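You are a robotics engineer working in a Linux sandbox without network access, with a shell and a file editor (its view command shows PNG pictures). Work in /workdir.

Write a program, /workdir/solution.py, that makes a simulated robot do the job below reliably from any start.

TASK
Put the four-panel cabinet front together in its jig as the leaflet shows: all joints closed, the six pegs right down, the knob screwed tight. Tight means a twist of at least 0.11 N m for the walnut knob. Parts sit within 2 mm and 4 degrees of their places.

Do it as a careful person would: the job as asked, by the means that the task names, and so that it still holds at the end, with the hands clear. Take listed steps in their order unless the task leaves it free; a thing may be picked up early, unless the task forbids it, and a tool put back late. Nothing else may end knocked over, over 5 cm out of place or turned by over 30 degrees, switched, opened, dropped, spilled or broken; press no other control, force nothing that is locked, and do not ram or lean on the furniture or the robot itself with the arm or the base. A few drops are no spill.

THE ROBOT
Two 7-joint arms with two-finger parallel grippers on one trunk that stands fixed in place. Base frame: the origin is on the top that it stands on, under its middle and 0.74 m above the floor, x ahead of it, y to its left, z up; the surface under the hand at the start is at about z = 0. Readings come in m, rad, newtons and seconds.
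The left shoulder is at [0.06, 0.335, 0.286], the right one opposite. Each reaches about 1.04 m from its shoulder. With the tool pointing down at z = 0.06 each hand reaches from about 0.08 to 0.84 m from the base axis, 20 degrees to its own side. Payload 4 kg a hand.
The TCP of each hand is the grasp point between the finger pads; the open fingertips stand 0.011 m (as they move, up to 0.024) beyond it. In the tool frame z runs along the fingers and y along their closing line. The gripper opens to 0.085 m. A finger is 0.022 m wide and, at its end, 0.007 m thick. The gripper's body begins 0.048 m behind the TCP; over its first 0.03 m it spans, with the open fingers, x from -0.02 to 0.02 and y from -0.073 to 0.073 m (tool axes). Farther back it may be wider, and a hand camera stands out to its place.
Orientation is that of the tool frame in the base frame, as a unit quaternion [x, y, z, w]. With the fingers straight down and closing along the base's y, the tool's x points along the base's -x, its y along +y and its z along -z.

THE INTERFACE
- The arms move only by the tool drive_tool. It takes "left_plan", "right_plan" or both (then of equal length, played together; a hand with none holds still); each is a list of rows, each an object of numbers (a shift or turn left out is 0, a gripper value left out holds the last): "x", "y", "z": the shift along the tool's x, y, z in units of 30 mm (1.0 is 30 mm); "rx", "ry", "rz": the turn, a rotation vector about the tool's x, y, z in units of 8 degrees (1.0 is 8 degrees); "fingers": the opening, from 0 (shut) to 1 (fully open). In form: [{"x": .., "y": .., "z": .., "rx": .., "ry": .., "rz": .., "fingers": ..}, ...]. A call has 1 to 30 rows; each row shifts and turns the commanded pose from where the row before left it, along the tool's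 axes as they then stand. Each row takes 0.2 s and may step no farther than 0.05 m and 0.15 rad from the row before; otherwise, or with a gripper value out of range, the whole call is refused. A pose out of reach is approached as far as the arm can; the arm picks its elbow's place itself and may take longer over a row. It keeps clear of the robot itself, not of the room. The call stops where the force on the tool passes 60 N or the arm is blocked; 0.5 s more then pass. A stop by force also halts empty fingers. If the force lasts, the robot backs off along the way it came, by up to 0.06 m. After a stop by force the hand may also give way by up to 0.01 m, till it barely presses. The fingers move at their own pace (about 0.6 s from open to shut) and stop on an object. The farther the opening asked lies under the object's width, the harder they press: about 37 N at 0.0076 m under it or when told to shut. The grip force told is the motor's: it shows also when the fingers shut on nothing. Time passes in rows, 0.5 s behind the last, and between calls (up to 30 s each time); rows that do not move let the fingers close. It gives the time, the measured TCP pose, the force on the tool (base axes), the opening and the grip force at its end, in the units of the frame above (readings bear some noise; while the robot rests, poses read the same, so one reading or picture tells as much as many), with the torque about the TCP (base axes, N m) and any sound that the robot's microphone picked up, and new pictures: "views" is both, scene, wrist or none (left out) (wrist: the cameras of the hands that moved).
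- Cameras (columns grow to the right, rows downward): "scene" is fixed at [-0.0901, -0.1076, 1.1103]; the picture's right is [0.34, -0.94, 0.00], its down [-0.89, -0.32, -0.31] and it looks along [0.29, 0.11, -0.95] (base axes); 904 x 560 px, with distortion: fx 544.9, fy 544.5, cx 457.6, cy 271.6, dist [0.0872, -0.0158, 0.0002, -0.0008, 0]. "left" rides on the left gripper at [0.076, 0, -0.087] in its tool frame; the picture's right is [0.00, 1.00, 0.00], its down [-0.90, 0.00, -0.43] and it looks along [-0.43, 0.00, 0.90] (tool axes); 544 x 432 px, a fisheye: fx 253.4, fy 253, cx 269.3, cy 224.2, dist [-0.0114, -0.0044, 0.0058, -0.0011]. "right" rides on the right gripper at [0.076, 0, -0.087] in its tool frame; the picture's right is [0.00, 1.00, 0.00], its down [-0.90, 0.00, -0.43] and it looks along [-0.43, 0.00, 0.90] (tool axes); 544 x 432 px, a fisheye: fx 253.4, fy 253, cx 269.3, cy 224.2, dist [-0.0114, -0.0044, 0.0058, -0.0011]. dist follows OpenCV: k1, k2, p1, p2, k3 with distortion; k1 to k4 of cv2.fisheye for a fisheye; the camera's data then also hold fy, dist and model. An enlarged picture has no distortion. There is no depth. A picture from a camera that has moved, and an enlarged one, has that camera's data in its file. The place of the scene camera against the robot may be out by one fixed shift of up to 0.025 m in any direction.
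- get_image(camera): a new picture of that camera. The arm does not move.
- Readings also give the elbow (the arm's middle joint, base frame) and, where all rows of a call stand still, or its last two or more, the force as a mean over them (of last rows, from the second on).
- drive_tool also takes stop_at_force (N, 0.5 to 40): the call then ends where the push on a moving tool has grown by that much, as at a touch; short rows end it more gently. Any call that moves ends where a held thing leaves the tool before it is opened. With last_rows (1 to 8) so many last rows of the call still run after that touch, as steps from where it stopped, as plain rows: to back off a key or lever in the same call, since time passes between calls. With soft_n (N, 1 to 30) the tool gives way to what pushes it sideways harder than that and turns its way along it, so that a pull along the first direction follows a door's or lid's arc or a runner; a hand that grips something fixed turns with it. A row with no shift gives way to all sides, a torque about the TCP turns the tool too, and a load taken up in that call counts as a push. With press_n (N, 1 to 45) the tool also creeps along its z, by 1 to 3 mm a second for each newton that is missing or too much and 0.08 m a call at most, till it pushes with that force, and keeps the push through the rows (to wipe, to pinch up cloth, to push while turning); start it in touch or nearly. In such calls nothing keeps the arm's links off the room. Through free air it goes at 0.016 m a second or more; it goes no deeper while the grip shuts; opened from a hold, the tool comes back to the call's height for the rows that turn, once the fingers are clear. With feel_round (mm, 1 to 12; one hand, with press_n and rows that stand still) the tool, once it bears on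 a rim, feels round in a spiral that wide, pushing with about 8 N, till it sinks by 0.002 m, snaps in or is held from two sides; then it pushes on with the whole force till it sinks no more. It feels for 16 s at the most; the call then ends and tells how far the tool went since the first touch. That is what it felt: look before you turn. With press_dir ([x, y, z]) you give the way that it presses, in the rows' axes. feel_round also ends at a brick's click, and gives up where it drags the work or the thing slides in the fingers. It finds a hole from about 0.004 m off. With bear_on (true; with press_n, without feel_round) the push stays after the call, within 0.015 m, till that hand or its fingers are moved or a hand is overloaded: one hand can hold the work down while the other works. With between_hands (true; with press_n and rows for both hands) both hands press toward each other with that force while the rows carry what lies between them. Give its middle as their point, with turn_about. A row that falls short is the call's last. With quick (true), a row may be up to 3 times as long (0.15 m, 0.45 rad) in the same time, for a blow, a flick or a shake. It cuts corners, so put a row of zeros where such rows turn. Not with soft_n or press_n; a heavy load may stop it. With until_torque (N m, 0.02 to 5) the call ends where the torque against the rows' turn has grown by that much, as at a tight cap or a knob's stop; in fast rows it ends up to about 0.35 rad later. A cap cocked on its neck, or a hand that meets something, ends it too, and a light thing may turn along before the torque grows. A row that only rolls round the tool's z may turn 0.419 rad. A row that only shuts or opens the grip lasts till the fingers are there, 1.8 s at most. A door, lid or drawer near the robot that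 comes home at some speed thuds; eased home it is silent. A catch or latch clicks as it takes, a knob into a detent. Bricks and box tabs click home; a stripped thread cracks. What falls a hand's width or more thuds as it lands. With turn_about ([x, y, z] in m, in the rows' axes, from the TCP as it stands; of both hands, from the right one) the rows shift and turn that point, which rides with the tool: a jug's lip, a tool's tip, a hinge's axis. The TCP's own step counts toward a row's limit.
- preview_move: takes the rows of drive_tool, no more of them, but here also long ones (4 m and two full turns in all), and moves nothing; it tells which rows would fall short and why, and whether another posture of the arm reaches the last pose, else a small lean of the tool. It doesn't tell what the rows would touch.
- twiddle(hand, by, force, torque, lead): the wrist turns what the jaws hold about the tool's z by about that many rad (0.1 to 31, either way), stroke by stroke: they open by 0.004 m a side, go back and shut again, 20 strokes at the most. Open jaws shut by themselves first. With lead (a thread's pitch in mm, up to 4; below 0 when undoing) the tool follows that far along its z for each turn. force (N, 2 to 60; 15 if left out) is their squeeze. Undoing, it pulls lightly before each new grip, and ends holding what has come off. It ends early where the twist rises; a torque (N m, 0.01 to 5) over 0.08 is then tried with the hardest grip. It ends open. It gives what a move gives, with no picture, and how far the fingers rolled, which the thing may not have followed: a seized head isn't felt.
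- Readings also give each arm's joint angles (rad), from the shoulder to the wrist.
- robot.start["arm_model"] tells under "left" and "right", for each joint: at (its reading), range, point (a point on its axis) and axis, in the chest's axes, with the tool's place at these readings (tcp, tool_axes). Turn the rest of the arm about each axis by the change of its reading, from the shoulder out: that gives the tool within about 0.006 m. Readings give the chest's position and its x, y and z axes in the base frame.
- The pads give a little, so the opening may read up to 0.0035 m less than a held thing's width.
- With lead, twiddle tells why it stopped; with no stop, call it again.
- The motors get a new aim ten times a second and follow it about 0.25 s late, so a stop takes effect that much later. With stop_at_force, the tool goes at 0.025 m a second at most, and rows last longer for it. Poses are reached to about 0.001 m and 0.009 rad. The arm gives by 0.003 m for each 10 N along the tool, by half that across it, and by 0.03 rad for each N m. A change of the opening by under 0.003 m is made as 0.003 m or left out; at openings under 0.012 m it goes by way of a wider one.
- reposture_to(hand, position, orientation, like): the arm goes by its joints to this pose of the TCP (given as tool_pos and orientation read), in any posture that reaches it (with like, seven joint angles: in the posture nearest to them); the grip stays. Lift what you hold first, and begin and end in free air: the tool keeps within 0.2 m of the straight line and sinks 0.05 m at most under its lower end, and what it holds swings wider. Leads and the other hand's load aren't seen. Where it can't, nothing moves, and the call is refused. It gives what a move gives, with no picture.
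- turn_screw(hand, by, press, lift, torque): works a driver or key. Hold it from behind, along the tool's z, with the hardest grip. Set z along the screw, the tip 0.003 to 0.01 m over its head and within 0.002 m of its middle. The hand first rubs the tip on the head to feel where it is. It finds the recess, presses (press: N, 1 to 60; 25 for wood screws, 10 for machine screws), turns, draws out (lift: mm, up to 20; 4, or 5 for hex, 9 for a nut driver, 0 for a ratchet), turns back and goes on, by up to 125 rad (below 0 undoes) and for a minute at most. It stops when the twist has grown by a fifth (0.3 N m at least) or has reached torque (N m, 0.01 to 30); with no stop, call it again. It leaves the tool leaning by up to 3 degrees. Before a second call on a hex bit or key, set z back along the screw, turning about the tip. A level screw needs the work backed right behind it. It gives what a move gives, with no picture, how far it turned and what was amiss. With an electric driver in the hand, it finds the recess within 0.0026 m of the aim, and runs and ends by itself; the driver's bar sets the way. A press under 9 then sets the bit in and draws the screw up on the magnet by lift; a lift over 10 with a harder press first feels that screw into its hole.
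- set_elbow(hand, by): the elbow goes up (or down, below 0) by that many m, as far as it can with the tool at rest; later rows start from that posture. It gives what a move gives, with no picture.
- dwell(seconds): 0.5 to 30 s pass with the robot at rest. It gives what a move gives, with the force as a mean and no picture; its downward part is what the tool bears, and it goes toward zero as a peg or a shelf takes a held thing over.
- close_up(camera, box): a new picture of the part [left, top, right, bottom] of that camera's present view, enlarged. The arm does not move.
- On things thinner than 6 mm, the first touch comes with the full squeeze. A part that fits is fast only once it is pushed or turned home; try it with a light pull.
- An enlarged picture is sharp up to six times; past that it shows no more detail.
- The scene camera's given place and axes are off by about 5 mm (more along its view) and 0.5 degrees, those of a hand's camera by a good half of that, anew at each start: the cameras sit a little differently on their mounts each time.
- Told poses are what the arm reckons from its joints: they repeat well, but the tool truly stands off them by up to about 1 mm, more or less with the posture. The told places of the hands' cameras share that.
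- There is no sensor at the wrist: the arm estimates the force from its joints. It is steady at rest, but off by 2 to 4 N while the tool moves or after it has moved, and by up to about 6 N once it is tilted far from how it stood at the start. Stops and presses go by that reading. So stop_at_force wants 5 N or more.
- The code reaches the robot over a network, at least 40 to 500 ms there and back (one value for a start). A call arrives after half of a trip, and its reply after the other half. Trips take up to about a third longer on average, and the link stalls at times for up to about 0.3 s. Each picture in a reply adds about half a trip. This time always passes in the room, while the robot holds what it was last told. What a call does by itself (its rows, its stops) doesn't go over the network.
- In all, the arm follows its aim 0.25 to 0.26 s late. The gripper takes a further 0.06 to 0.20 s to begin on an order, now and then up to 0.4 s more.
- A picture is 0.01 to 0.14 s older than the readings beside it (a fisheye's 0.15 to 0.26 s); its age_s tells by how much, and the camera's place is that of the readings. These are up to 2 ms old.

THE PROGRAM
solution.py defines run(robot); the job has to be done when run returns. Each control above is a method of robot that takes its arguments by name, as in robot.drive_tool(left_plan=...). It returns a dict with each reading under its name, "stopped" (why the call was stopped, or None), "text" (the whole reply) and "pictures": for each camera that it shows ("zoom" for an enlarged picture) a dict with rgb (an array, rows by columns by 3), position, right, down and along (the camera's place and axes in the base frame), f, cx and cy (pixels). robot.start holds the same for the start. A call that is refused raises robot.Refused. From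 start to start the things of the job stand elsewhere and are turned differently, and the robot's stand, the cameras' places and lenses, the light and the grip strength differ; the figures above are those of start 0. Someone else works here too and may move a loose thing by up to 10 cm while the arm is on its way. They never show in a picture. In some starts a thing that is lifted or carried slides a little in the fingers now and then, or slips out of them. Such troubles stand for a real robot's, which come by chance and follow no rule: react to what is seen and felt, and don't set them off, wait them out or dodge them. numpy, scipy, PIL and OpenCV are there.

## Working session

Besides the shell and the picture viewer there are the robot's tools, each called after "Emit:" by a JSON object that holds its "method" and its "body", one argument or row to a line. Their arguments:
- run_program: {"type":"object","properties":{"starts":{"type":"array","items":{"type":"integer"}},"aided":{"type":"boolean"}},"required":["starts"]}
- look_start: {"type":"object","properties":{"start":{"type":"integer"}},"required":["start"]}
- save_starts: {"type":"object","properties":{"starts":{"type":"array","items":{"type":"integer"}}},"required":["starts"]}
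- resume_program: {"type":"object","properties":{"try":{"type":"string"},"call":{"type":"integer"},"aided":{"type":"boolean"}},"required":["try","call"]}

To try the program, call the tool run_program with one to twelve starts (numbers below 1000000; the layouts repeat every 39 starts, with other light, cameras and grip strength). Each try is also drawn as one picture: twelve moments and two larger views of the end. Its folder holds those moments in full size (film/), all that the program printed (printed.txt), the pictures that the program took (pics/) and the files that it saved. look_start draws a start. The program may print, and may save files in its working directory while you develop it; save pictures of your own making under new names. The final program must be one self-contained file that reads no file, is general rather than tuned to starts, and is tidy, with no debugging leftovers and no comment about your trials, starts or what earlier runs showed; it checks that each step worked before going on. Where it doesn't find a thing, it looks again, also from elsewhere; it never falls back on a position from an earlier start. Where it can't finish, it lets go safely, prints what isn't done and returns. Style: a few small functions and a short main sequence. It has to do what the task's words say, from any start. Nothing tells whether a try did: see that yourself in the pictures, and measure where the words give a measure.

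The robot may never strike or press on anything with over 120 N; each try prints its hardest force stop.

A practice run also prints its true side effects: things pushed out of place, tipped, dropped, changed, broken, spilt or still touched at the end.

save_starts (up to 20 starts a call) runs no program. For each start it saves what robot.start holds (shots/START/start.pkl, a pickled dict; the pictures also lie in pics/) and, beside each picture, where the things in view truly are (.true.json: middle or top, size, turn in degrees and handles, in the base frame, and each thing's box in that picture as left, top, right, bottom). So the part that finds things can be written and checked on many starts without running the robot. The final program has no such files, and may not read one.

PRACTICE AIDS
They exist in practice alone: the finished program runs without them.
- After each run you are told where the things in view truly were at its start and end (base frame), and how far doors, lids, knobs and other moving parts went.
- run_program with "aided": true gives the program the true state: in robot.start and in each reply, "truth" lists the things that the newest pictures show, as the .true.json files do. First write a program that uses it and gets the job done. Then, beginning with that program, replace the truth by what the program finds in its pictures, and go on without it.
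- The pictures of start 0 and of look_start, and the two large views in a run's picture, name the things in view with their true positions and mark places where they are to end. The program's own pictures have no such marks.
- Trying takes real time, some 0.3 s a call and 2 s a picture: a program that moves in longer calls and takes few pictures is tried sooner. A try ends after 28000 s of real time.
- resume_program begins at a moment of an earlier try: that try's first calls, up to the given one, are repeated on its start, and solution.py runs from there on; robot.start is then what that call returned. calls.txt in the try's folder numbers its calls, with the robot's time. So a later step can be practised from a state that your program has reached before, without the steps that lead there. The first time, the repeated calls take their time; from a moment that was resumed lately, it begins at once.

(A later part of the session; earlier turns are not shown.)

```bash
cd /workdir && wc -l src/*.py && cat mk.sh && cat src/a_motion.py src/b_world.py
```

```text
  241 src/a_motion.py
  182 src/b_world.py
  112 src/c_view.py
  161 src/d_find.py
  146 src/e_measure.py
  254 src/f_handle.py
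  139 src/g_assemble.py
  102 src/h_fasten.py
   70 src/z_main.py
 1407 total
#!/bin/bash
# mk.sh [dev files...]; with none, the final program
cd /workdir
if [ $# = 0 ]; then cat src/*.py | grep -v '  # dev$' > solution.py; else cat src/*.py "$@" > solution.py; fi
python3 -m py_compile solution.py && wc -l solution.py; date
"""Puts the four-panel cabinet front together in its jig.

Lengths are in millimetres, turns of poses in degrees, joint angles in radians, poses are 4 x 4 matrices.
A part's frame lies on its underside, with x along it and y towards its grooved side.
The jig's frame lies on the bench amid its four screws, with x towards the fence.
"""
import contextlib
import functools
import itertools
from dataclasses import dataclass, field

import cv2
import numpy as np
from numpy.linalg import inv, norm
from scipy.optimize import least_squares
from scipy.spatial.transform import Rotation


class Trouble(Exception):
    """A step could not be done, or did not come out right."""


class Lost(Trouble):
    """A part is not where it was thought to be."""

    def __init__(self, part, sign):
        super().__init__(f'the {part.name or part.kind} {sign}')
        self.part = part


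# ---------------------------------------------------------------- geometry

def pose(x=0., y=0., z=0., yaw=0., tilt=0.):
    """A frame at x, y, z, turned about the vertical and then tilted about its own y axis."""
    a, b = np.radians([yaw, tilt])
    ca, sa, cb, sb = np.cos(a), np.sin(a), np.cos(b), np.sin(b)
    return np.array([[ca * cb, -sa, ca * sb, x], [sa * cb, ca, sa * sb, y], [-sb, 0, cb, z], [0, 0, 0, 1]])


def rigid(shift, turn):
    """A pose from a shift and a rotation vector."""
    frame = pose(*shift)
    frame[:3, :3] = cv2.Rodrigues(np.array(turn, float))[0]
    return frame


def between(a, b):
    """The shift and the rotation vector that lead from pose a to pose b, in a's axes."""
    return (b[:3, 3] - a[:3, 3]) @ a[:3, :3], cv2.Rodrigues(a[:3, :3].T @ b[:3, :3])[0].ravel()


def carry(frame, points):
    """Points given in a frame, as seen from outside it."""
    return np.asarray(points, float) @ frame[:3, :3].T + frame[:3, 3]


def yaw_of(frame):
    return np.degrees(np.arctan2(-frame[0, 1], frame[1, 1]))


def wrapped(angle, period=360.):
    return (angle + period / 2) % period - period / 2


def straight(start, *stations, step=40.):
    """Poses, one for each row of a move, along straight lines from start through the stations."""
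    poses = []
    for a, b in zip((start,) + stations, stations):
        shift, turn = between(a, b)
        count = int(max(norm(shift) / step, norm(turn) / 0.13)) + 1
        poses += [a @ rigid(shift * i / count, turn * i / count) for i in range(1, count + 1)]
    return poses


def box(frame, x, y, z):
    """A box as (middle frame, half sizes), from its spans in a frame."""
    spans = np.array([x, y, z], float)
    return frame @ pose(*spans.mean(1)), np.ptp(spans, axis=1) / 2


def box_gaps(balls, boxes):
    """The gap between each ball (x, y, z, radius) and the box nearest to it."""
    frames, halves = (np.array(column) for column in zip(*boxes))
    local = np.abs((balls[None, :, :3] - frames[:, None, :3, 3]) @ frames[:, :3, :3])
    return norm(np.maximum(local - halves[:, None], 0), axis=2).min(0) - balls[:, 3]


def ball_gap(a, b):
    """The least gap between two sets of balls."""
    a, b = a[..., :, None, :], b[..., None, :, :]
    return (norm(a[..., :3] - b[..., :3], axis=-1) - a[..., 3] - b[..., 3]).min()


# ---------------------------------------------------------------- one arm

def finger_reach(opening):
    """How far the fingertips stand beyond the TCP; the fingers swing on links of 57 mm."""
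    return np.sqrt(57 ** 2 - ((opening - 13) / 2) ** 2) - 33


def hand_balls(opening):
    """Balls that cover fingers, gripper, cameras and wrist, in the tool frame."""
    tip, y = finger_reach(opening), opening / 2
    finger = [(x * (11 - r), y + r, tip - back, r) for x in (-1, 0, 1) for back, r in ((4, 4), (12, 5.5), (20, 6))]
    finger += [(0, y + 7, tip - 36, 12), (0, y + 10, tip - 52, 17), (0, 30 + y / 2, -63, 23)]
    palm = [(0, 0, -72, 28), (78, 0, -105, 28), (52, -25, -168, 32), (52, 25, -168, 32)]
    wrist = [(0, 0, -back, 43) for back in (110, 160, 210, 260)]
    return np.array(finger + [(x, -y, z, r) for x, y, z, r in finger] + palm + wrist, float)


class Arm:
    """One arm's kinematics, its commanded pose and its latest readings."""

    MARGINS = np.array([.15, .15, .15, .115, .15, .13, .15])
    LINK_BALLS = [(1, 0, 60), (1, 80, 52), (2, 170, 48), (2, 260, 48), (2, 340, 50), (3, 420, 60),
                  (3, 500, 48), (4, 580, 44), (4, 660, 44), (5, 735, 52)]

    def __init__(self, robot, name):
        self.robot, self.name, self.side = robot, name, 1 if name == 'left' else -1
        model = robot.start['arm_model'][name]
        chest = pose(*np.multiply(robot.start['chest position'], 1000))
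        chest[:3, :3] = np.transpose(robot.start['chest axes'])
        tool = pose(*np.multiply(model['tcp'], 1000))
        tool[:3, :3] = Rotation.from_matrix(np.transpose(model['tool_axes'])).as_matrix()
        self.set_axes(model['axis'] @ chest[:3, :3].T, carry(chest, np.multiply(model['point'], 1000)))
        upright = self.frames(-np.array(model['at']))
        self.set_axes(*self.moved_axes(upright))
        self.tool_upright = upright[-1] @ chest @ tool
        self.limits = np.array(model['range']) + self.MARGINS[:, None] * [1, -1]
        self.shoulder = np.r_[self.points[0, :2], self.points[1, 2]]
        self.column = np.array([(*self.shoulder[:2], z, 48) for z in np.arange(0, 260, 30)])
        self.read(robot.start)
        self.aim, self.load, self.mount = self.measured, [], MOUNT
        self.jig, self.tint = None, 0.

    def set_axes(self, axes, points):
        self.axes, self.points = axes / norm(axes, axis=1, keepdims=True), points
        self.twists = np.zeros((7, 4, 4))
        self.twists[:, :3, :3] = np.cross(np.eye(3), self.axes[:, None])
        self.twists[:, :3, 3] = np.cross(points, self.axes)

    def moved_axes(self, frames):
        turns = frames[:, :3, :3]
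        return (turns @ self.axes[..., None])[..., 0], (turns @ self.points[..., None])[..., 0] + frames[:, :3, 3]

    def frames(self, joints):
        """How far each link has moved from where it is when the arm stands upright."""
        q = joints[:, None, None]
        steps = np.eye(4) + np.sin(q) * self.twists + (1 - np.cos(q)) * (self.twists @ self.twists)
        return np.array(list(itertools.accumulate(steps, np.matmul)))

    def tool(self, joints):
        return self.frames(joints)[-1] @ self.tool_upright

    def balls(self, joints, opening=85., load=()):
        """Balls round the links, then round the hand and a load."""
        frames = self.frames(joints)
        links = [(*carry(frames[i], self.shoulder + [0, 0, up]), r) for i, up, r in self.LINK_BALLS]
        hand = np.vstack([hand_balls(opening), *load])
        return np.vstack([links, np.c_[carry(frames[-1] @ self.tool_upright, hand[:, :3]), hand[:, 3]]])

    def solve(self, joints, target):
        """The posture that the least joint motion leads to at the target, or None."""
        for _ in range(8):
            frames = self.frames(joints)
            tool = frames[-1] @ self.tool_upright
            shift, turn = between(tool, target)
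            if norm(shift) < .5 and norm(turn) < .003:
                inside = np.all((self.limits[:, 0] < joints) & (joints < self.limits[:, 1]))
                return joints if inside else None
            axes, points = self.moved_axes(frames)
            jacobian = np.c_[np.cross(axes, tool[:3, 3] - points) / 1000, axes]
            error = np.r_[tool[:3, :3] @ shift / 1000, tool[:3, :3] @ turn]
            joints = joints + jacobian @ np.linalg.solve(jacobian.T @ jacobian + 1e-5 * np.eye(6), error)
        return None

    def follow(self, joints, poses):
        """The postures that drive_tool goes through along the poses, or None if it cannot."""
        path = [joints]
        for target in poses:
            path.append(self.solve(path[-1], target))
            if path[-1] is None or np.abs(path[-1] - path[-2]).max() > .45:
                return None
        return path

    def postures(self, target):
        """Postures that reach the target, the one with the highest elbow first."""
        upper, fore, hand = np.diff([*self.points[[1, 3, 5], 2], self.tool_upright[2, 3]])
        line = carry(target, [0, 0, -hand]) - self.shoulder
        bend = (line @ line - upper ** 2 - fore ** 2) / (2 * upper * fore)
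        if not np.cos(self.limits[3, 1]) < bend < .97:
            return
        bend, sense = np.arccos(bend), np.sign(self.axes[:, 2])
        for swivel in (0, .5, -.5, 1., -1.):
            x, y, z = fore * np.sin(bend) * np.cos(swivel), fore * np.sin(bend) * np.sin(swivel), upper + fore * np.cos(bend)
            out = np.sqrt(max(line[:2] @ line[:2] - y * y, 1))
            joints = np.array([np.arctan2(line[1], line[0]) - np.arctan2(y, out),
                               np.arctan2(out, line[2]) - np.arctan2(x, z), swivel, bend, 0, 0, 0])
            joints[[0, 2]] *= sense[[0, 2]]
            rest = self.frames(joints)[3, :3, :3].T @ target[:3, :3] @ self.tool_upright[:3, :3].T
            roll = wrapped(np.arctan2(rest[1, 2], rest[0, 2]), np.pi)
            rest = pose(yaw=-np.degrees(roll))[:3, :3] @ rest
            joints[4:] = roll * sense[4], np.arctan2(rest[0, 2], rest[2, 2]), np.arctan2(rest[1, 0], rest[1, 1]) * sense[6]
            joints = self.solve(joints, target)
            if joints is not None:
                yield joints

    def read(self, reply):
        self.reply = reply
        self.joints = np.array(reply[self.name + '_joint angles'])
        self.opening = 1000 * reply[self.name + '_width']
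        self.force = np.array(reply[self.name + '_force'])
        self.measured = pose(*np.multiply(reply[self.name + '_tool_pos'], 1000))
        self.measured[:3, :3] = Rotation.from_quat(reply[self.name + '_orientation']).as_matrix()

    def drive(self, poses, *openings, **options):
        """Plays the poses as rows, the first of them with the openings. True if nothing stopped the arm."""
        steps = [between(a, b) for a, b in zip([self.aim] + poses, poses)]
        rows = [dict(zip(('x', 'y', 'z', 'rx', 'ry', 'rz'), np.r_[shift / 30, np.degrees(turn) / 8].tolist())) for shift, turn in steps]
        for row, opening in zip(rows, openings):
            row['fingers'] = float(np.clip(opening / 85, 0, 1))
        for first in range(0, len(rows), 30):
            self.read(self.robot.drive_tool(**{self.name + '_plan': rows[first:first + 30]}, **options))
            if self.reply['stopped']:
                self.aim = self.measured
                return False
        self.aim = poses[-1]
        return True

    def feel(self, *stations, force=12, step=5.):
        """Goes slowly through the stations; False if something pushed back harder than the force before the end."""
        return self.drive(straight(self.aim, *stations, step=step), stop_at_force=force)

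    def reposture(self, target, joints):
        try:
            self.read(self.robot.reposture_to(hand=self.name, position=(target[:3, 3] / 1000).tolist(), like=joints.tolist(),
                                              orientation=Rotation.from_matrix(target[:3, :3]).as_quat().tolist()))
        except self.robot.Refused as refusal:
            raise Trouble(f'the {self.name} arm cannot change its posture: {refusal}')
        self.aim = self.measured if self.reply['stopped'] else target
        return not self.reply['stopped']


# ---------------------------------------------------------------- the things and the room

BOARD, PEG_FOOT = 12., 14.
SHAPES = {
    'stile': [((-138, 138), (-16, 16), (0, 20))],
    'rail': [((-53, 53), (-16, 16), (0, 20)), ((-73, 73), (-9, 9), (6, 14))],
    'muntin': [((-40.8, 40.8), (-11, 11), (0, 20)), ((-46.5, 46.5), (-5, 5), (6, 14))],
    'panel': [((-46.3, 46.3), (-26.25, 26.25), (6.3, 14)), ((-30.5, 30.5), (-11, 11), (0, 19))],
    'knob': [((-14, 14), (-14, 14), (0, 29.5))],
    'peg': [((-4, 4), (-4, 4), (0, 42))],
    'fallen peg': [((-21, 21), (-4, 4), (0, 6))],
    'rack': [((-104.5, 104.5), (-20, 20), (0, 24))],
    'jig': [((-86.5, 147), (-157.5, 157.5), (0, BOARD)), ((126, 147), (-157.5, 157.5), (0, 29)),
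            ((101, 126), (138.5, 157.5), (0, 22)), ((101, 126), (-157.5, -138.5), (0, 22)),
            ((6, 47.5), (130.4, 162), (0, 22)), ((6, 47.5), (-162, -130.4), (0, 22))],
}
HOLES = {'stile': [(-114, 5, 20), (0, 5, 20), (114, 5, 20)], 'rail': [(-64, 0, 14), (64, 0, 14)]}
ROUND = ('knob', 'peg')
TILTS = (0, 12, -12, 25, -25, 40, -40, 52, -52)
STUD = (-57, -3, 20)
SCREWS = np.array([(x, y, 12.7) for x in (-76.4, 76.4) for y in (-146.8, 146.8)])
DOWN = pose(tilt=180)
OVERHEAD = [box(pose(), (-2000, 2000), (-2000, 2000), (0, 56))]


@dataclass(eq=False)
class Part:
    kind: str
    frame: np.ndarray = None
    name: str = ''
    fitted: bool = False

    def boxes(self):
        stud = [box(self.frame @ pose(*STUD), (-3, 3), (-3, 3), (0, 8))] if self.name == 'knob stile' else []
        return [box(self.frame, *spans) for spans in SHAPES[self.kind]] + stud

    def corners(self):
        spans = zip(np.min(SHAPES[self.kind], (0, 2)), np.max(SHAPES[self.kind], (0, 2)))
        return carry(self.frame, list(itertools.product(*spans)))


@dataclass
class Bench:
    """All that is known of the workplace."""
    robot: object
    arms: list
    jig: Part = None
    leaflet: np.ndarray = None
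    parts: list = field(default_factory=list)

    def other(self, arm):
        return self.arms[arm is self.arms[0]]

    def named(self, name):
        return next(part for part in self.parts if name in (part.name, part.kind))

    def loose(self, *names):
        return [part for part in self.parts if not part.fitted and (part.name in names or part.kind in names)]

    def room(self):
        """Boxes for the bench top, the trunk, the walls and the leaflet's stand."""
        jig, far = self.jig.frame, 2000
        return [box(pose(), (-far, far), (-far, far), (-far, -1)), box(pose(), (-110, 46), (-46, 46), (0, 120)),
                box(pose(tilt=-15), (-200, 30), (-60, 60), (150, 1000)), box(jig, (-far, far), (-far, -598), (0, far)),
                box(jig, (425, far), (-far, far), (0, far)), box(self.leaflet, (-8, 335), (-214, 214), (-300, 0))]

    def things(self, but=None):
        return [b for part in [self.jig] + self.parts if part is not but and part.frame is not None for b in part.boxes()]


# ---------------------------------------------------------------- moving through free air

def rest_pose(bench, arm):
    """High up at the arm's own side, out of the other arm's way."""
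    y = 560 if arm.side > 0 else min(bench.jig.frame[1, 3] - 420, -320)
    return pose(380, y, 400, 180 + np.degrees(np.arctan2(y - arm.shoulder[1], 320)), 25) @ DOWN


def parked(bench, arm):
    return norm(between(arm.aim, rest_pose(bench, arm))[0]) < 30


def making_way(bench, arm):
    """Balls round an arm as it stands while the other one works, larger ones if its posture there is still open."""
    if parked(bench, arm):
        return arm.balls(arm.joints)
    return arm.balls(next(arm.postures(rest_pose(bench, arm)))) + [0, 0, 0, 40]


def keeps_clear(bench, arm, path, opening, boxes, neighbour, load=()):
    """Whether the arm and its load stay off the boxes, the room and the robot in all postures of a path."""
    balls = np.array([arm.balls(joints, opening, load) for joints in path])
    flat = balls.reshape(-1, 4)
    own = np.concatenate([np.tile(arm.column, (len(path), 1, 1)), balls[:, :4]], axis=1)
    return (np.all(box_gaps(flat, bench.room() + boxes) > flat[:, 3] / 4) and ball_gap(flat, neighbour) > 20
            and ball_gap(flat, bench.other(arm).column) > 8 and ball_gap(balls[:, len(arm.LINK_BALLS):], own) > 8)


def joint_line(a, b):
    return list(np.linspace(a, b, int(np.abs(b - a).max() / .04) + 2))


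def thinned(start, poses):
    """As few of the poses as rows of allowed length need."""
    kept = [start]
    for this, ahead in zip(poses, poses[1:]):
        shift, turn = between(kept[-1], ahead)
        if norm(shift) > 48 or norm(turn) > .145:
            kept.append(this)
    return kept[1:] + poses[-1:]


def ways(arm, start, goal):
    """Ways between two postures, each as the postures to go through, the most direct first."""
    yield [start, goal]
    yield [start, *(next(arm.postures(pose(z=90) @ arm.tool(q)), q) for q in (start, goal)), goal]
    for swing in np.random.default_rng(0).normal(size=(60, 7)) * np.linspace(.15, .6, 60)[:, None]:
        yield [start, np.clip((start + goal) / 2 + swing - [0, .2, 0, .1, 0, 0, 0], *arm.limits.T), goal]


def workable(bench, arm, joints, work, opening, boxes, neighbour):
    """Whether the arm, from this posture, can go straight through the poses of the work."""
    path = arm.follow(joints, straight(arm.tool(joints), *work, step=15))
    return (path is not None and keeps_clear(bench, arm, path[:1], 85, OVERHEAD, neighbour)
            and keeps_clear(bench, arm, path, opening, boxes, neighbour))


def reachable(bench, arm, target, work=(), opening=85., boxes=OVERHEAD):
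    neighbour = making_way(bench, bench.other(arm))
    return any(workable(bench, arm, joints, work, opening, boxes, neighbour) for joints in arm.postures(target))


def move(bench, arm, target, work=(), opening=85., boxes=OVERHEAD):
    """Takes the hand to the target, into a posture from which the work can follow with that opening among the boxes."""
    other = bench.other(arm)
    neighbour, width = other.balls(other.joints), arm.opening if arm.load else 85

    def clear(path):
        return keeps_clear(bench, arm, path, width, OVERHEAD, neighbour, arm.load)

    if np.abs(arm.aim - target).max() < 4 and norm(between(arm.aim, target)[1]) < .03 and workable(bench, arm, arm.joints, work, opening, boxes, neighbour):
        return
    for goal in arm.postures(target):
        if not workable(bench, arm, goal, work, opening, boxes, neighbour):
            continue
        for way in ways(arm, arm.joints, goal):
            line = [joints for a, b in zip(way, way[1:]) for joints in joint_line(a, b)[1:]]
            if not clear(line[::-2]):
                continue
            poses = thinned(arm.aim, [arm.tool(joints) for joints in line] + [target])
            path, fingers = arm.follow(arm.joints, poses), [] if arm.load else [85]
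            if path and abs(path[-1][2] - goal[2]) < 1 and clear(path[1:]) and workable(bench, arm, path[-1], work, opening, boxes, neighbour):
                arrived = arm.drive(poses, *fingers)
            else:
                arrived = all(arm.reposture(arm.tool(joints), joints) for joints in way[1:]) and arm.drive([target], *fingers)
            if not arrived:
                raise Trouble(f'the {arm.name} arm was stopped on its way: {arm.reply["stopped"]}')
            return
    raise Trouble(f'the {arm.name} arm has no clear way')


def park(bench, arm):
    other = bench.other(arm)
    if not parked(bench, arm):
        if not keeps_clear(bench, arm, [arm.joints], arm.opening, [], other.balls(other.joints)):
            arm.drive(straight(arm.aim, pose(y=-40 * arm.side, z=20) @ arm.aim))
        move(bench, arm, rest_pose(bench, arm))


def travel(bench, arm, target, *demands):
    """Like move, with the other arm making way first."""
    park(bench, bench.other(arm))
    move(bench, arm, target, *demands)


def awkwardness(bench, arm, tool):
    """A measure of how ill a pose suits an arm: far off, with a twisted wrist, or only after a change of arms."""
    out = tool[:2, 3] - arm.shoulder[:2]
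    twist = wrapped(yaw_of(tool) - 180 - np.degrees(np.arctan2(out[1], out[0])))
    return max(norm(out) - 450, 0) / 120 + (twist / 130) ** 2 + .7 * parked(bench, arm)
```

```bash
cd /workdir && cat src/c_view.py src/d_find.py
```

```text
# ---------------------------------------------------------------- pictures

MOUNT = pose(76.2, 0, -87, tilt=-25.47) @ pose(yaw=90)


def grid(frame, x, y, z, step):
    """Points of a flat patch in a frame; rows run along its x and columns along its y."""
    xs, ys = (np.arange(low, high + step / 2, step) for low, high in (x, y))
    return carry(frame, np.stack(np.broadcast_arrays(xs[:, None], ys, float(z)), axis=-1))


def around(points, margin):
    """The corners of a level square round each of the points."""
    return np.reshape(points, (-1, 1, 3)) + grid(pose(), (-margin, margin), (-margin, margin), 0, 2 * margin).reshape(-1, 3)


def project(lens, points):
    """The pixels of points given in the camera's frame."""
    off_axis = np.maximum(norm(points[..., :2], axis=-1, keepdims=True), 1e-9)
    angle = np.arctan2(off_axis, points[..., 2:])
    if lens.get('model') == 'fisheye':
        radius = angle * np.polyval([*lens['dist'][::-1], 1], angle ** 2)
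    else:
        radius = np.tan(np.minimum(angle, 1.5))
    return points[..., :2] / off_axis * radius * [lens['f'], lens.get('fy', lens['f'])] + [lens['cx'], lens['cy']]


def crossed(eye, points, boxes):
    """Which of the sight lines from the eye to the points pass through one of the boxes."""
    hit = np.zeros(points.shape[:-1], bool)
    for frame, half in boxes:
        start = carry(inv(frame), eye)
        rays = carry(inv(frame), points) - start + 1e-9
        near, far = (-half * np.sign(rays) - start) / rays, (half * np.sign(rays) - start) / rays
        hit |= np.maximum(near.max(-1), 0) < np.minimum(far.min(-1), 1)
    return hit


def in_sight(tool, points, opening, blockers):
    """Which points the camera of a hand at this pose sees, past its own fingers and the blocking balls."""
    rays = carry(inv(tool), points) - MOUNT[:3, 3]
    ranges = norm(rays, axis=-1, keepdims=True)
    _, down, along = np.moveaxis(rays / ranges @ MOUNT[:3, :3], -1, 0)
    seen = (along > .48) & (down > -.73)
    for x, last, inner in ((14, finger_reach(opening) + 3, 3), (-12, finger_reach(opening) + 3, 3), (20, -10, 22), (20, -31, 50)):
        share = (x - MOUNT[0, 3]) / np.minimum(rays[..., 0], -1e-6)
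        y, z = np.abs(rays[..., 1] * share) - opening / 2, MOUNT[2, 3] + rays[..., 2] * share
        seen &= ~((share < 1) & (z < last) & (y > -inner) & (y < 26 - z / 2))
    middles = carry(inv(tool), blockers[:, :3]) - MOUNT[:3, 3]
    along = rays / ranges @ middles.T
    near = np.sum(middles ** 2, axis=1) - along ** 2 < (blockers[:, 3] + 4) ** 2
    return seen & ~np.any(near & (along > 0) & (along < ranges), axis=-1)


class View:
    """A hand camera's picture with the pose that it was taken from."""

    def __init__(self, bench, arm, picture):
        other = bench.other(arm)
        balls = np.vstack([arm.column, arm.balls(arm.joints)[:6], other.column, other.balls(other.joints)])
        self.arm, self.picture, self.opening, self.blockers = arm, picture, arm.opening, balls[balls[:, 3] > 10]
        self.tool, self.camera = arm.measured, arm.measured @ arm.mount

    def pixels(self, points):
        return project(self.picture, carry(inv(self.camera), points))

    def rgb(self, points):
        """Red, green and blue at a two-dimensional array of points."""
        image = self.picture['rgb'].astype(np.float32)
        return np.moveaxis(cv2.remap(image, self.pixels(points).astype(np.float32), None, cv2.INTER_LINEAR), -1, 0)

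    def colours(self, points):
        """Brightness, warmth and greenness, on a logarithmic scale so that shade leaves the last two alone."""
        red, green, blue = np.log(self.rgb(points) + 6)
        return np.array([(red + green + blue) / 3, red - blue, green - (red + blue) / 2])

    def sees(self, points):
        pixels = self.pixels(points)
        inside = np.all((pixels > 1) & (pixels < np.array(self.picture['rgb'].shape[1::-1]) - 2), axis=-1)
        return inside & in_sight(self.tool, points, self.opening, self.blockers)


def look(bench, arm, points=None):
    """A new picture: the whole view, or enlarged to the given points and what lies round them."""
    if points is None:
        return View(bench, arm, bench.robot.get_image(camera=arm.name)['pictures'][arm.name])
    lens = bench.robot.start['pictures'][arm.name]
    pixels = project(lens, carry(inv(arm.measured @ arm.mount), around(points, 16))).reshape(-1, 2)
    size = np.array(lens['rgb'].shape[1::-1])
    low = np.clip(pixels.min(0), 0, size - 40).astype(int)
    high = np.clip(pixels.max(0), low + 40, size).astype(int)
    return View(bench, arm, bench.robot.close_up(camera=arm.name, box=[*low.tolist(), *high.tolist()])['pictures']['zoom'])


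def camera_at(eye, yaw, tilt=0.):
    """The tool pose that puts the hand's camera at the place eye."""
    return pose(*eye, yaw, tilt) @ DOWN @ pose(*-MOUNT[:3, 3])


def look_at(bench, points, eyes, enlarged=True):
    """A picture of the points from the first of the places eyes that a camera can get to and see them from, or None."""
    blockers = np.vstack([arm.column for arm in bench.arms])
    for eye in eyes:
        open_view = ~crossed(np.array(eye), points, bench.room()[1:])
        choices = [(arm, camera_at(eye, yaw)) for arm in bench.arms for yaw in range(0, 360, 30)]
        for arm, tool in sorted(choices, key=lambda choice: awkwardness(bench, *choice)):
            if np.mean(open_view & in_sight(tool, points, 85, blockers)) > .8 and reachable(bench, arm, tool):
                travel(bench, arm, tool)
                return look(bench, arm, points if enlarged else None)
    return None


# ---------------------------------------------------------------- finding things on the bench

MAP_X, MAP_Y, MAP_STEP = (-30, 750), (-840, 750), 3.
MATERIAL = {'jig': 'dark', 'rack': 'dark', 'stile': 'pine', 'rail': 'pine', 'muntin': 'pine', 'panel': 'walnut', 'knob': 'walnut',
            'fallen peg': 'wood'}
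LEAFLET_MARKS = [((15, 72), (-168, -86), -1), ((30, 70), (-8, 60), -1), ((12, 70), (-74, -40), 1),
                 ((12, 72), (-204, -180), 1), ((55, 80), (72, 95), 1), ((0, 6), (-170, 60), 1)]


def soft(value, width):
    return np.clip(value / width, -1, 1)


def material_maps(bench, views):
    """For each material a map of the bench: 1 where it lies, -1 where it does not, 0 where nothing was seen."""
    points, total, weights = grid(pose(), MAP_X, MAP_Y, 17, MAP_STEP), 0, 1e-30
    for view in views:
        eye, seen = view.camera[:3, 3], view.sees(points)
        if bench.jig:
            seen &= ~crossed(eye, points, bench.room()[1:]) & (carry(inv(bench.jig.frame), points)[..., 1] < 595)
        colours, ranges, glare = view.colours(points), norm(points - eye, axis=-1), view.rgb(points).max(0) > 243
        top = np.median(colours[:, seen & ~glare & (colours[0] > np.percentile(colours[0, seen & ~glare], 70) - .4)], axis=1)
        weight = seen * np.where(glare, .03, 1) * (eye[2] / ranges) ** 6 / ranges ** 2
        total, weights, view.arm.tint = total + weight * (colours - top[:, None, None]), weights + weight, top[1]
    bright, warm, green = (cv2.GaussianBlur(layer, (0, 0), .6) for layer in total / weights)
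    wood, walnut = soft(warm - .11, .06), soft(-green - .015 - (bright + .1) / 30, .015)
    maps = {'pine': np.minimum(wood, -walnut), 'walnut': np.minimum(wood, walnut),
            'wood': wood, 'dark': soft(2 * np.maximum(warm - .1, 0) - bright - 1, .2)}
    return {name: (layer * (weights > 1e-20)).astype(np.float32) for name, layer in maps.items()}


def footprint(kind, points, margin=0.):
    """Which points, given in a part's frame, lie in its outline from above."""
    x, y = points[..., 0], points[..., 1]
    if kind == 'knob':
        return np.hypot(x, y) < 14 + margin
    return np.any([(x > a - margin) & (x < b + margin) & (y > c - margin) & (y < d + margin)
                   for (a, b), (c, d), _ in SHAPES[kind]], axis=0)


def covered(part, margin=0.):
    return footprint(part.kind, grid(inv(part.frame), MAP_X, MAP_Y, 0, MAP_STEP), margin)


def best_match(layer, kind):
    """The place on a map that looks most like the outline of this kind of thing, and how much (1 at best)."""
    reach = MAP_STEP * ((np.hypot(*np.abs(SHAPES[kind]).max((0, 2))[:2]) + 12) // MAP_STEP)
    best = -1, None
    for yaw in {'knob': [0], 'jig': range(-12, 13, 2), 'stile': range(0, 180, 2), 'rack': range(0, 180, 2)}.get(kind, range(0, 180, 4)):
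        points = grid(pose(yaw=-yaw), (-reach, reach), (-reach, reach), 0, MAP_STEP)
        inner, outer = footprint(kind, points), footprint(kind, points, 11) & ~footprint(kind, points, 2)
        scores = cv2.filter2D(layer, -1, (inner / inner.sum() - outer / outer.sum()) / 2, borderType=cv2.BORDER_CONSTANT)
        _, score, _, (column, row) = cv2.minMaxLoc(scores)
        if score > best[0]:
            best = score, pose(MAP_X[0] + row * MAP_STEP, MAP_Y[0] + column * MAP_STEP, 0, yaw)
    return best


def find_jig(bench, views):
    """Finds the jig roughly in the hands' first pictures, or else from farther back."""
    for arm in bench.arms + [None]:
        score, frame = best_match(material_maps(bench, views)['dark'], 'jig')
        if score > .5:
            return Part('jig', frame)
        if arm:
            arm.drive(straight(arm.aim, pose(-60, 0, 50) @ arm.aim))
            views.append(look(bench, arm))
    raise Trouble('the jig is not to be seen')


def find_leaflet(bench, views):
    """The plane of the leaflet that leans behind the jig, found by the two dark drawings at its foot."""
    patches = [(grid(pose(), up, across, 0, 8).reshape(-1, 3), sign) for up, across, sign in LEAFLET_MARKS]
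    marks, signs = np.vstack([p for p, _ in patches]), np.concatenate([[sign] * len(p) for p, sign in patches])
    best = np.array([226., 0, 0])
    for steps in ([0], range(-200, 201, 10), [0]), (range(-24, 25, 8), (-8, 0, 8), range(-9, 10, 3)):
        guesses = best + list(itertools.product(*steps))
        frames = [bench.jig.frame @ pose(x, y, 7, yaw, -60) for x, y, yaw in guesses]
        points, scores = np.array([carry(frame, marks) for frame in frames]), 0
        for view in views:
            bright, seen = view.colours(points)[0], view.sees(points)
            scores = scores + np.sum(soft(bright - np.log(np.percentile(view.picture['rgb'], 80)) + .4, .25) * signs * seen, axis=1)
        best = guesses[np.argmax(scores)]
    return frames[np.argmax(scores)]


def ground(bench, place):
    """The height of what a part lies on at this place: the bench, the jig or the work."""
    boxes = [b for other in [bench.jig] + bench.parts if other is bench.jig or other.fitted for b in other.boxes()]
    return max([0] + [frame[2, 3] + half[2] for frame, half in boxes if np.all(np.abs(carry(inv(frame), place))[:2] < half[:2])])


def find_parts(bench, views, wanted=None):
    """Seeks the wanted part and all that are no longer where they were; returns those that it could not find."""
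    maps = material_maps(bench, views)
    parts = [part for part in bench.parts if part.kind in MATERIAL]
    sought = [part for part in parts if part is wanted or part.frame is None
              or not part.fitted and maps[MATERIAL[part.kind]][covered(part)].mean() < -.2]
    maps['dark'][covered(bench.jig, 5)] = -1
    missing = []
    for part in sorted(parts, key=lambda part: part in sought):
        if part in sought:
            score, frame = best_match(maps[MATERIAL[part.kind]], part.kind)
            if score < .55:
                missing.append(part)
                continue
            part.frame, part.name = pose(z=ground(bench, frame[:3, 3])) @ frame, ''
        for layer in maps.values():
            layer[covered(part, 5)] = -1
    return missing


def looks(bench, arm, stations, points=None):
    """Pictures with the hand's camera at or over each of the stations (x, y, z, yaw) that it can get to."""
    for x, y, z, yaw in stations:
        tool = next((t for t in (camera_at((x, y, z + up), yaw) for up in (0, 60)) if reachable(bench, arm, t)), None)
        if tool is not None:
            travel(bench, arm, tool)
            yield look(bench, arm, points)


def survey(bench, arm, shift=0.):
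    """Pictures of the arm's half of the bench."""
    y = bench.jig.frame[1, 3]
    stations = [(x + shift, y + arm.side * (out - shift), 370, 180) for x, out in ((600, 360), (350, 360), (290, 60))]
    return list(looks(bench, arm, stations))


def screw_sightings(view, jig, reach=20):
    """The jig's screws that a picture shows, each as (number, its line of sight in the camera's frame)."""
    radii = norm(grid(pose(), (-6, 6), (-6, 6), 0, .25), axis=-1)
    ring = cv2.GaussianBlur(((radii > 1.6) & (radii < 3.6)).astype(np.float32), (0, 0), 2)
    for number, screw in enumerate(SCREWS):
        points = grid(jig @ pose(*screw), (-reach - 6, reach + 6), (-reach - 6, reach + 6), 0, .25)
        scores = cv2.matchTemplate(view.rgb(points).mean(0), ring, cv2.TM_CCOEFF_NORMED)
        _, score, _, (column, row) = cv2.minMaxLoc(scores)
        patch = points[row:row + 49:24, column:column + 49:24]
        if score > .6 and view.sees(patch).all():
            yield number, carry(inv(view.camera), patch[1, 1])


def calibrate(bench, arm):
    """Finds how the hand's camera truly sits, and where the jig is, from the jig's screws seen from several sides."""
    jig, sightings = bench.jig.frame, []
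    stations = (10, -20, 290, 270), (30, -30, 220, 225), (0, 0, 200, 180), (110, -60, 300, 180), (30, 30, 220, 135), (10, 20, 290, 90)
    stations = [(*carry(jig, (x, y * arm.side, z)), yaw * arm.side) for x, y, z, yaw in stations]
    for view in looks(bench, arm, stations, carry(jig, SCREWS * [1.1, 1.05, 1])):
        sightings += [(view.tool, *sighting) for sighting in screw_sightings(view, jig)]
    if len(sightings) < 12:
        raise Trouble("the jig's screws are not to be seen")

    def misses(guess):
        mount, screws = arm.mount @ rigid(guess[:3], guess[3:6] / 100), carry(jig @ pose(*guess[6:]), SCREWS)
        seen = [(carry(inv(tool @ mount), screws[number]), line) for tool, number, line in sightings]
        return np.r_[np.ravel([(point - line * point[2] / line[2])[:2] for point, line in seen]), guess[:6] / 20, guess[8] * 3]

    found = least_squares(misses, np.zeros(10), loss='soft_l1', f_scale=.3).x
    arm.mount = arm.mount @ rigid(found[:3], found[3:6] / 100)
    arm.jig = bench.jig.frame = jig @ pose(*found[6:])
```

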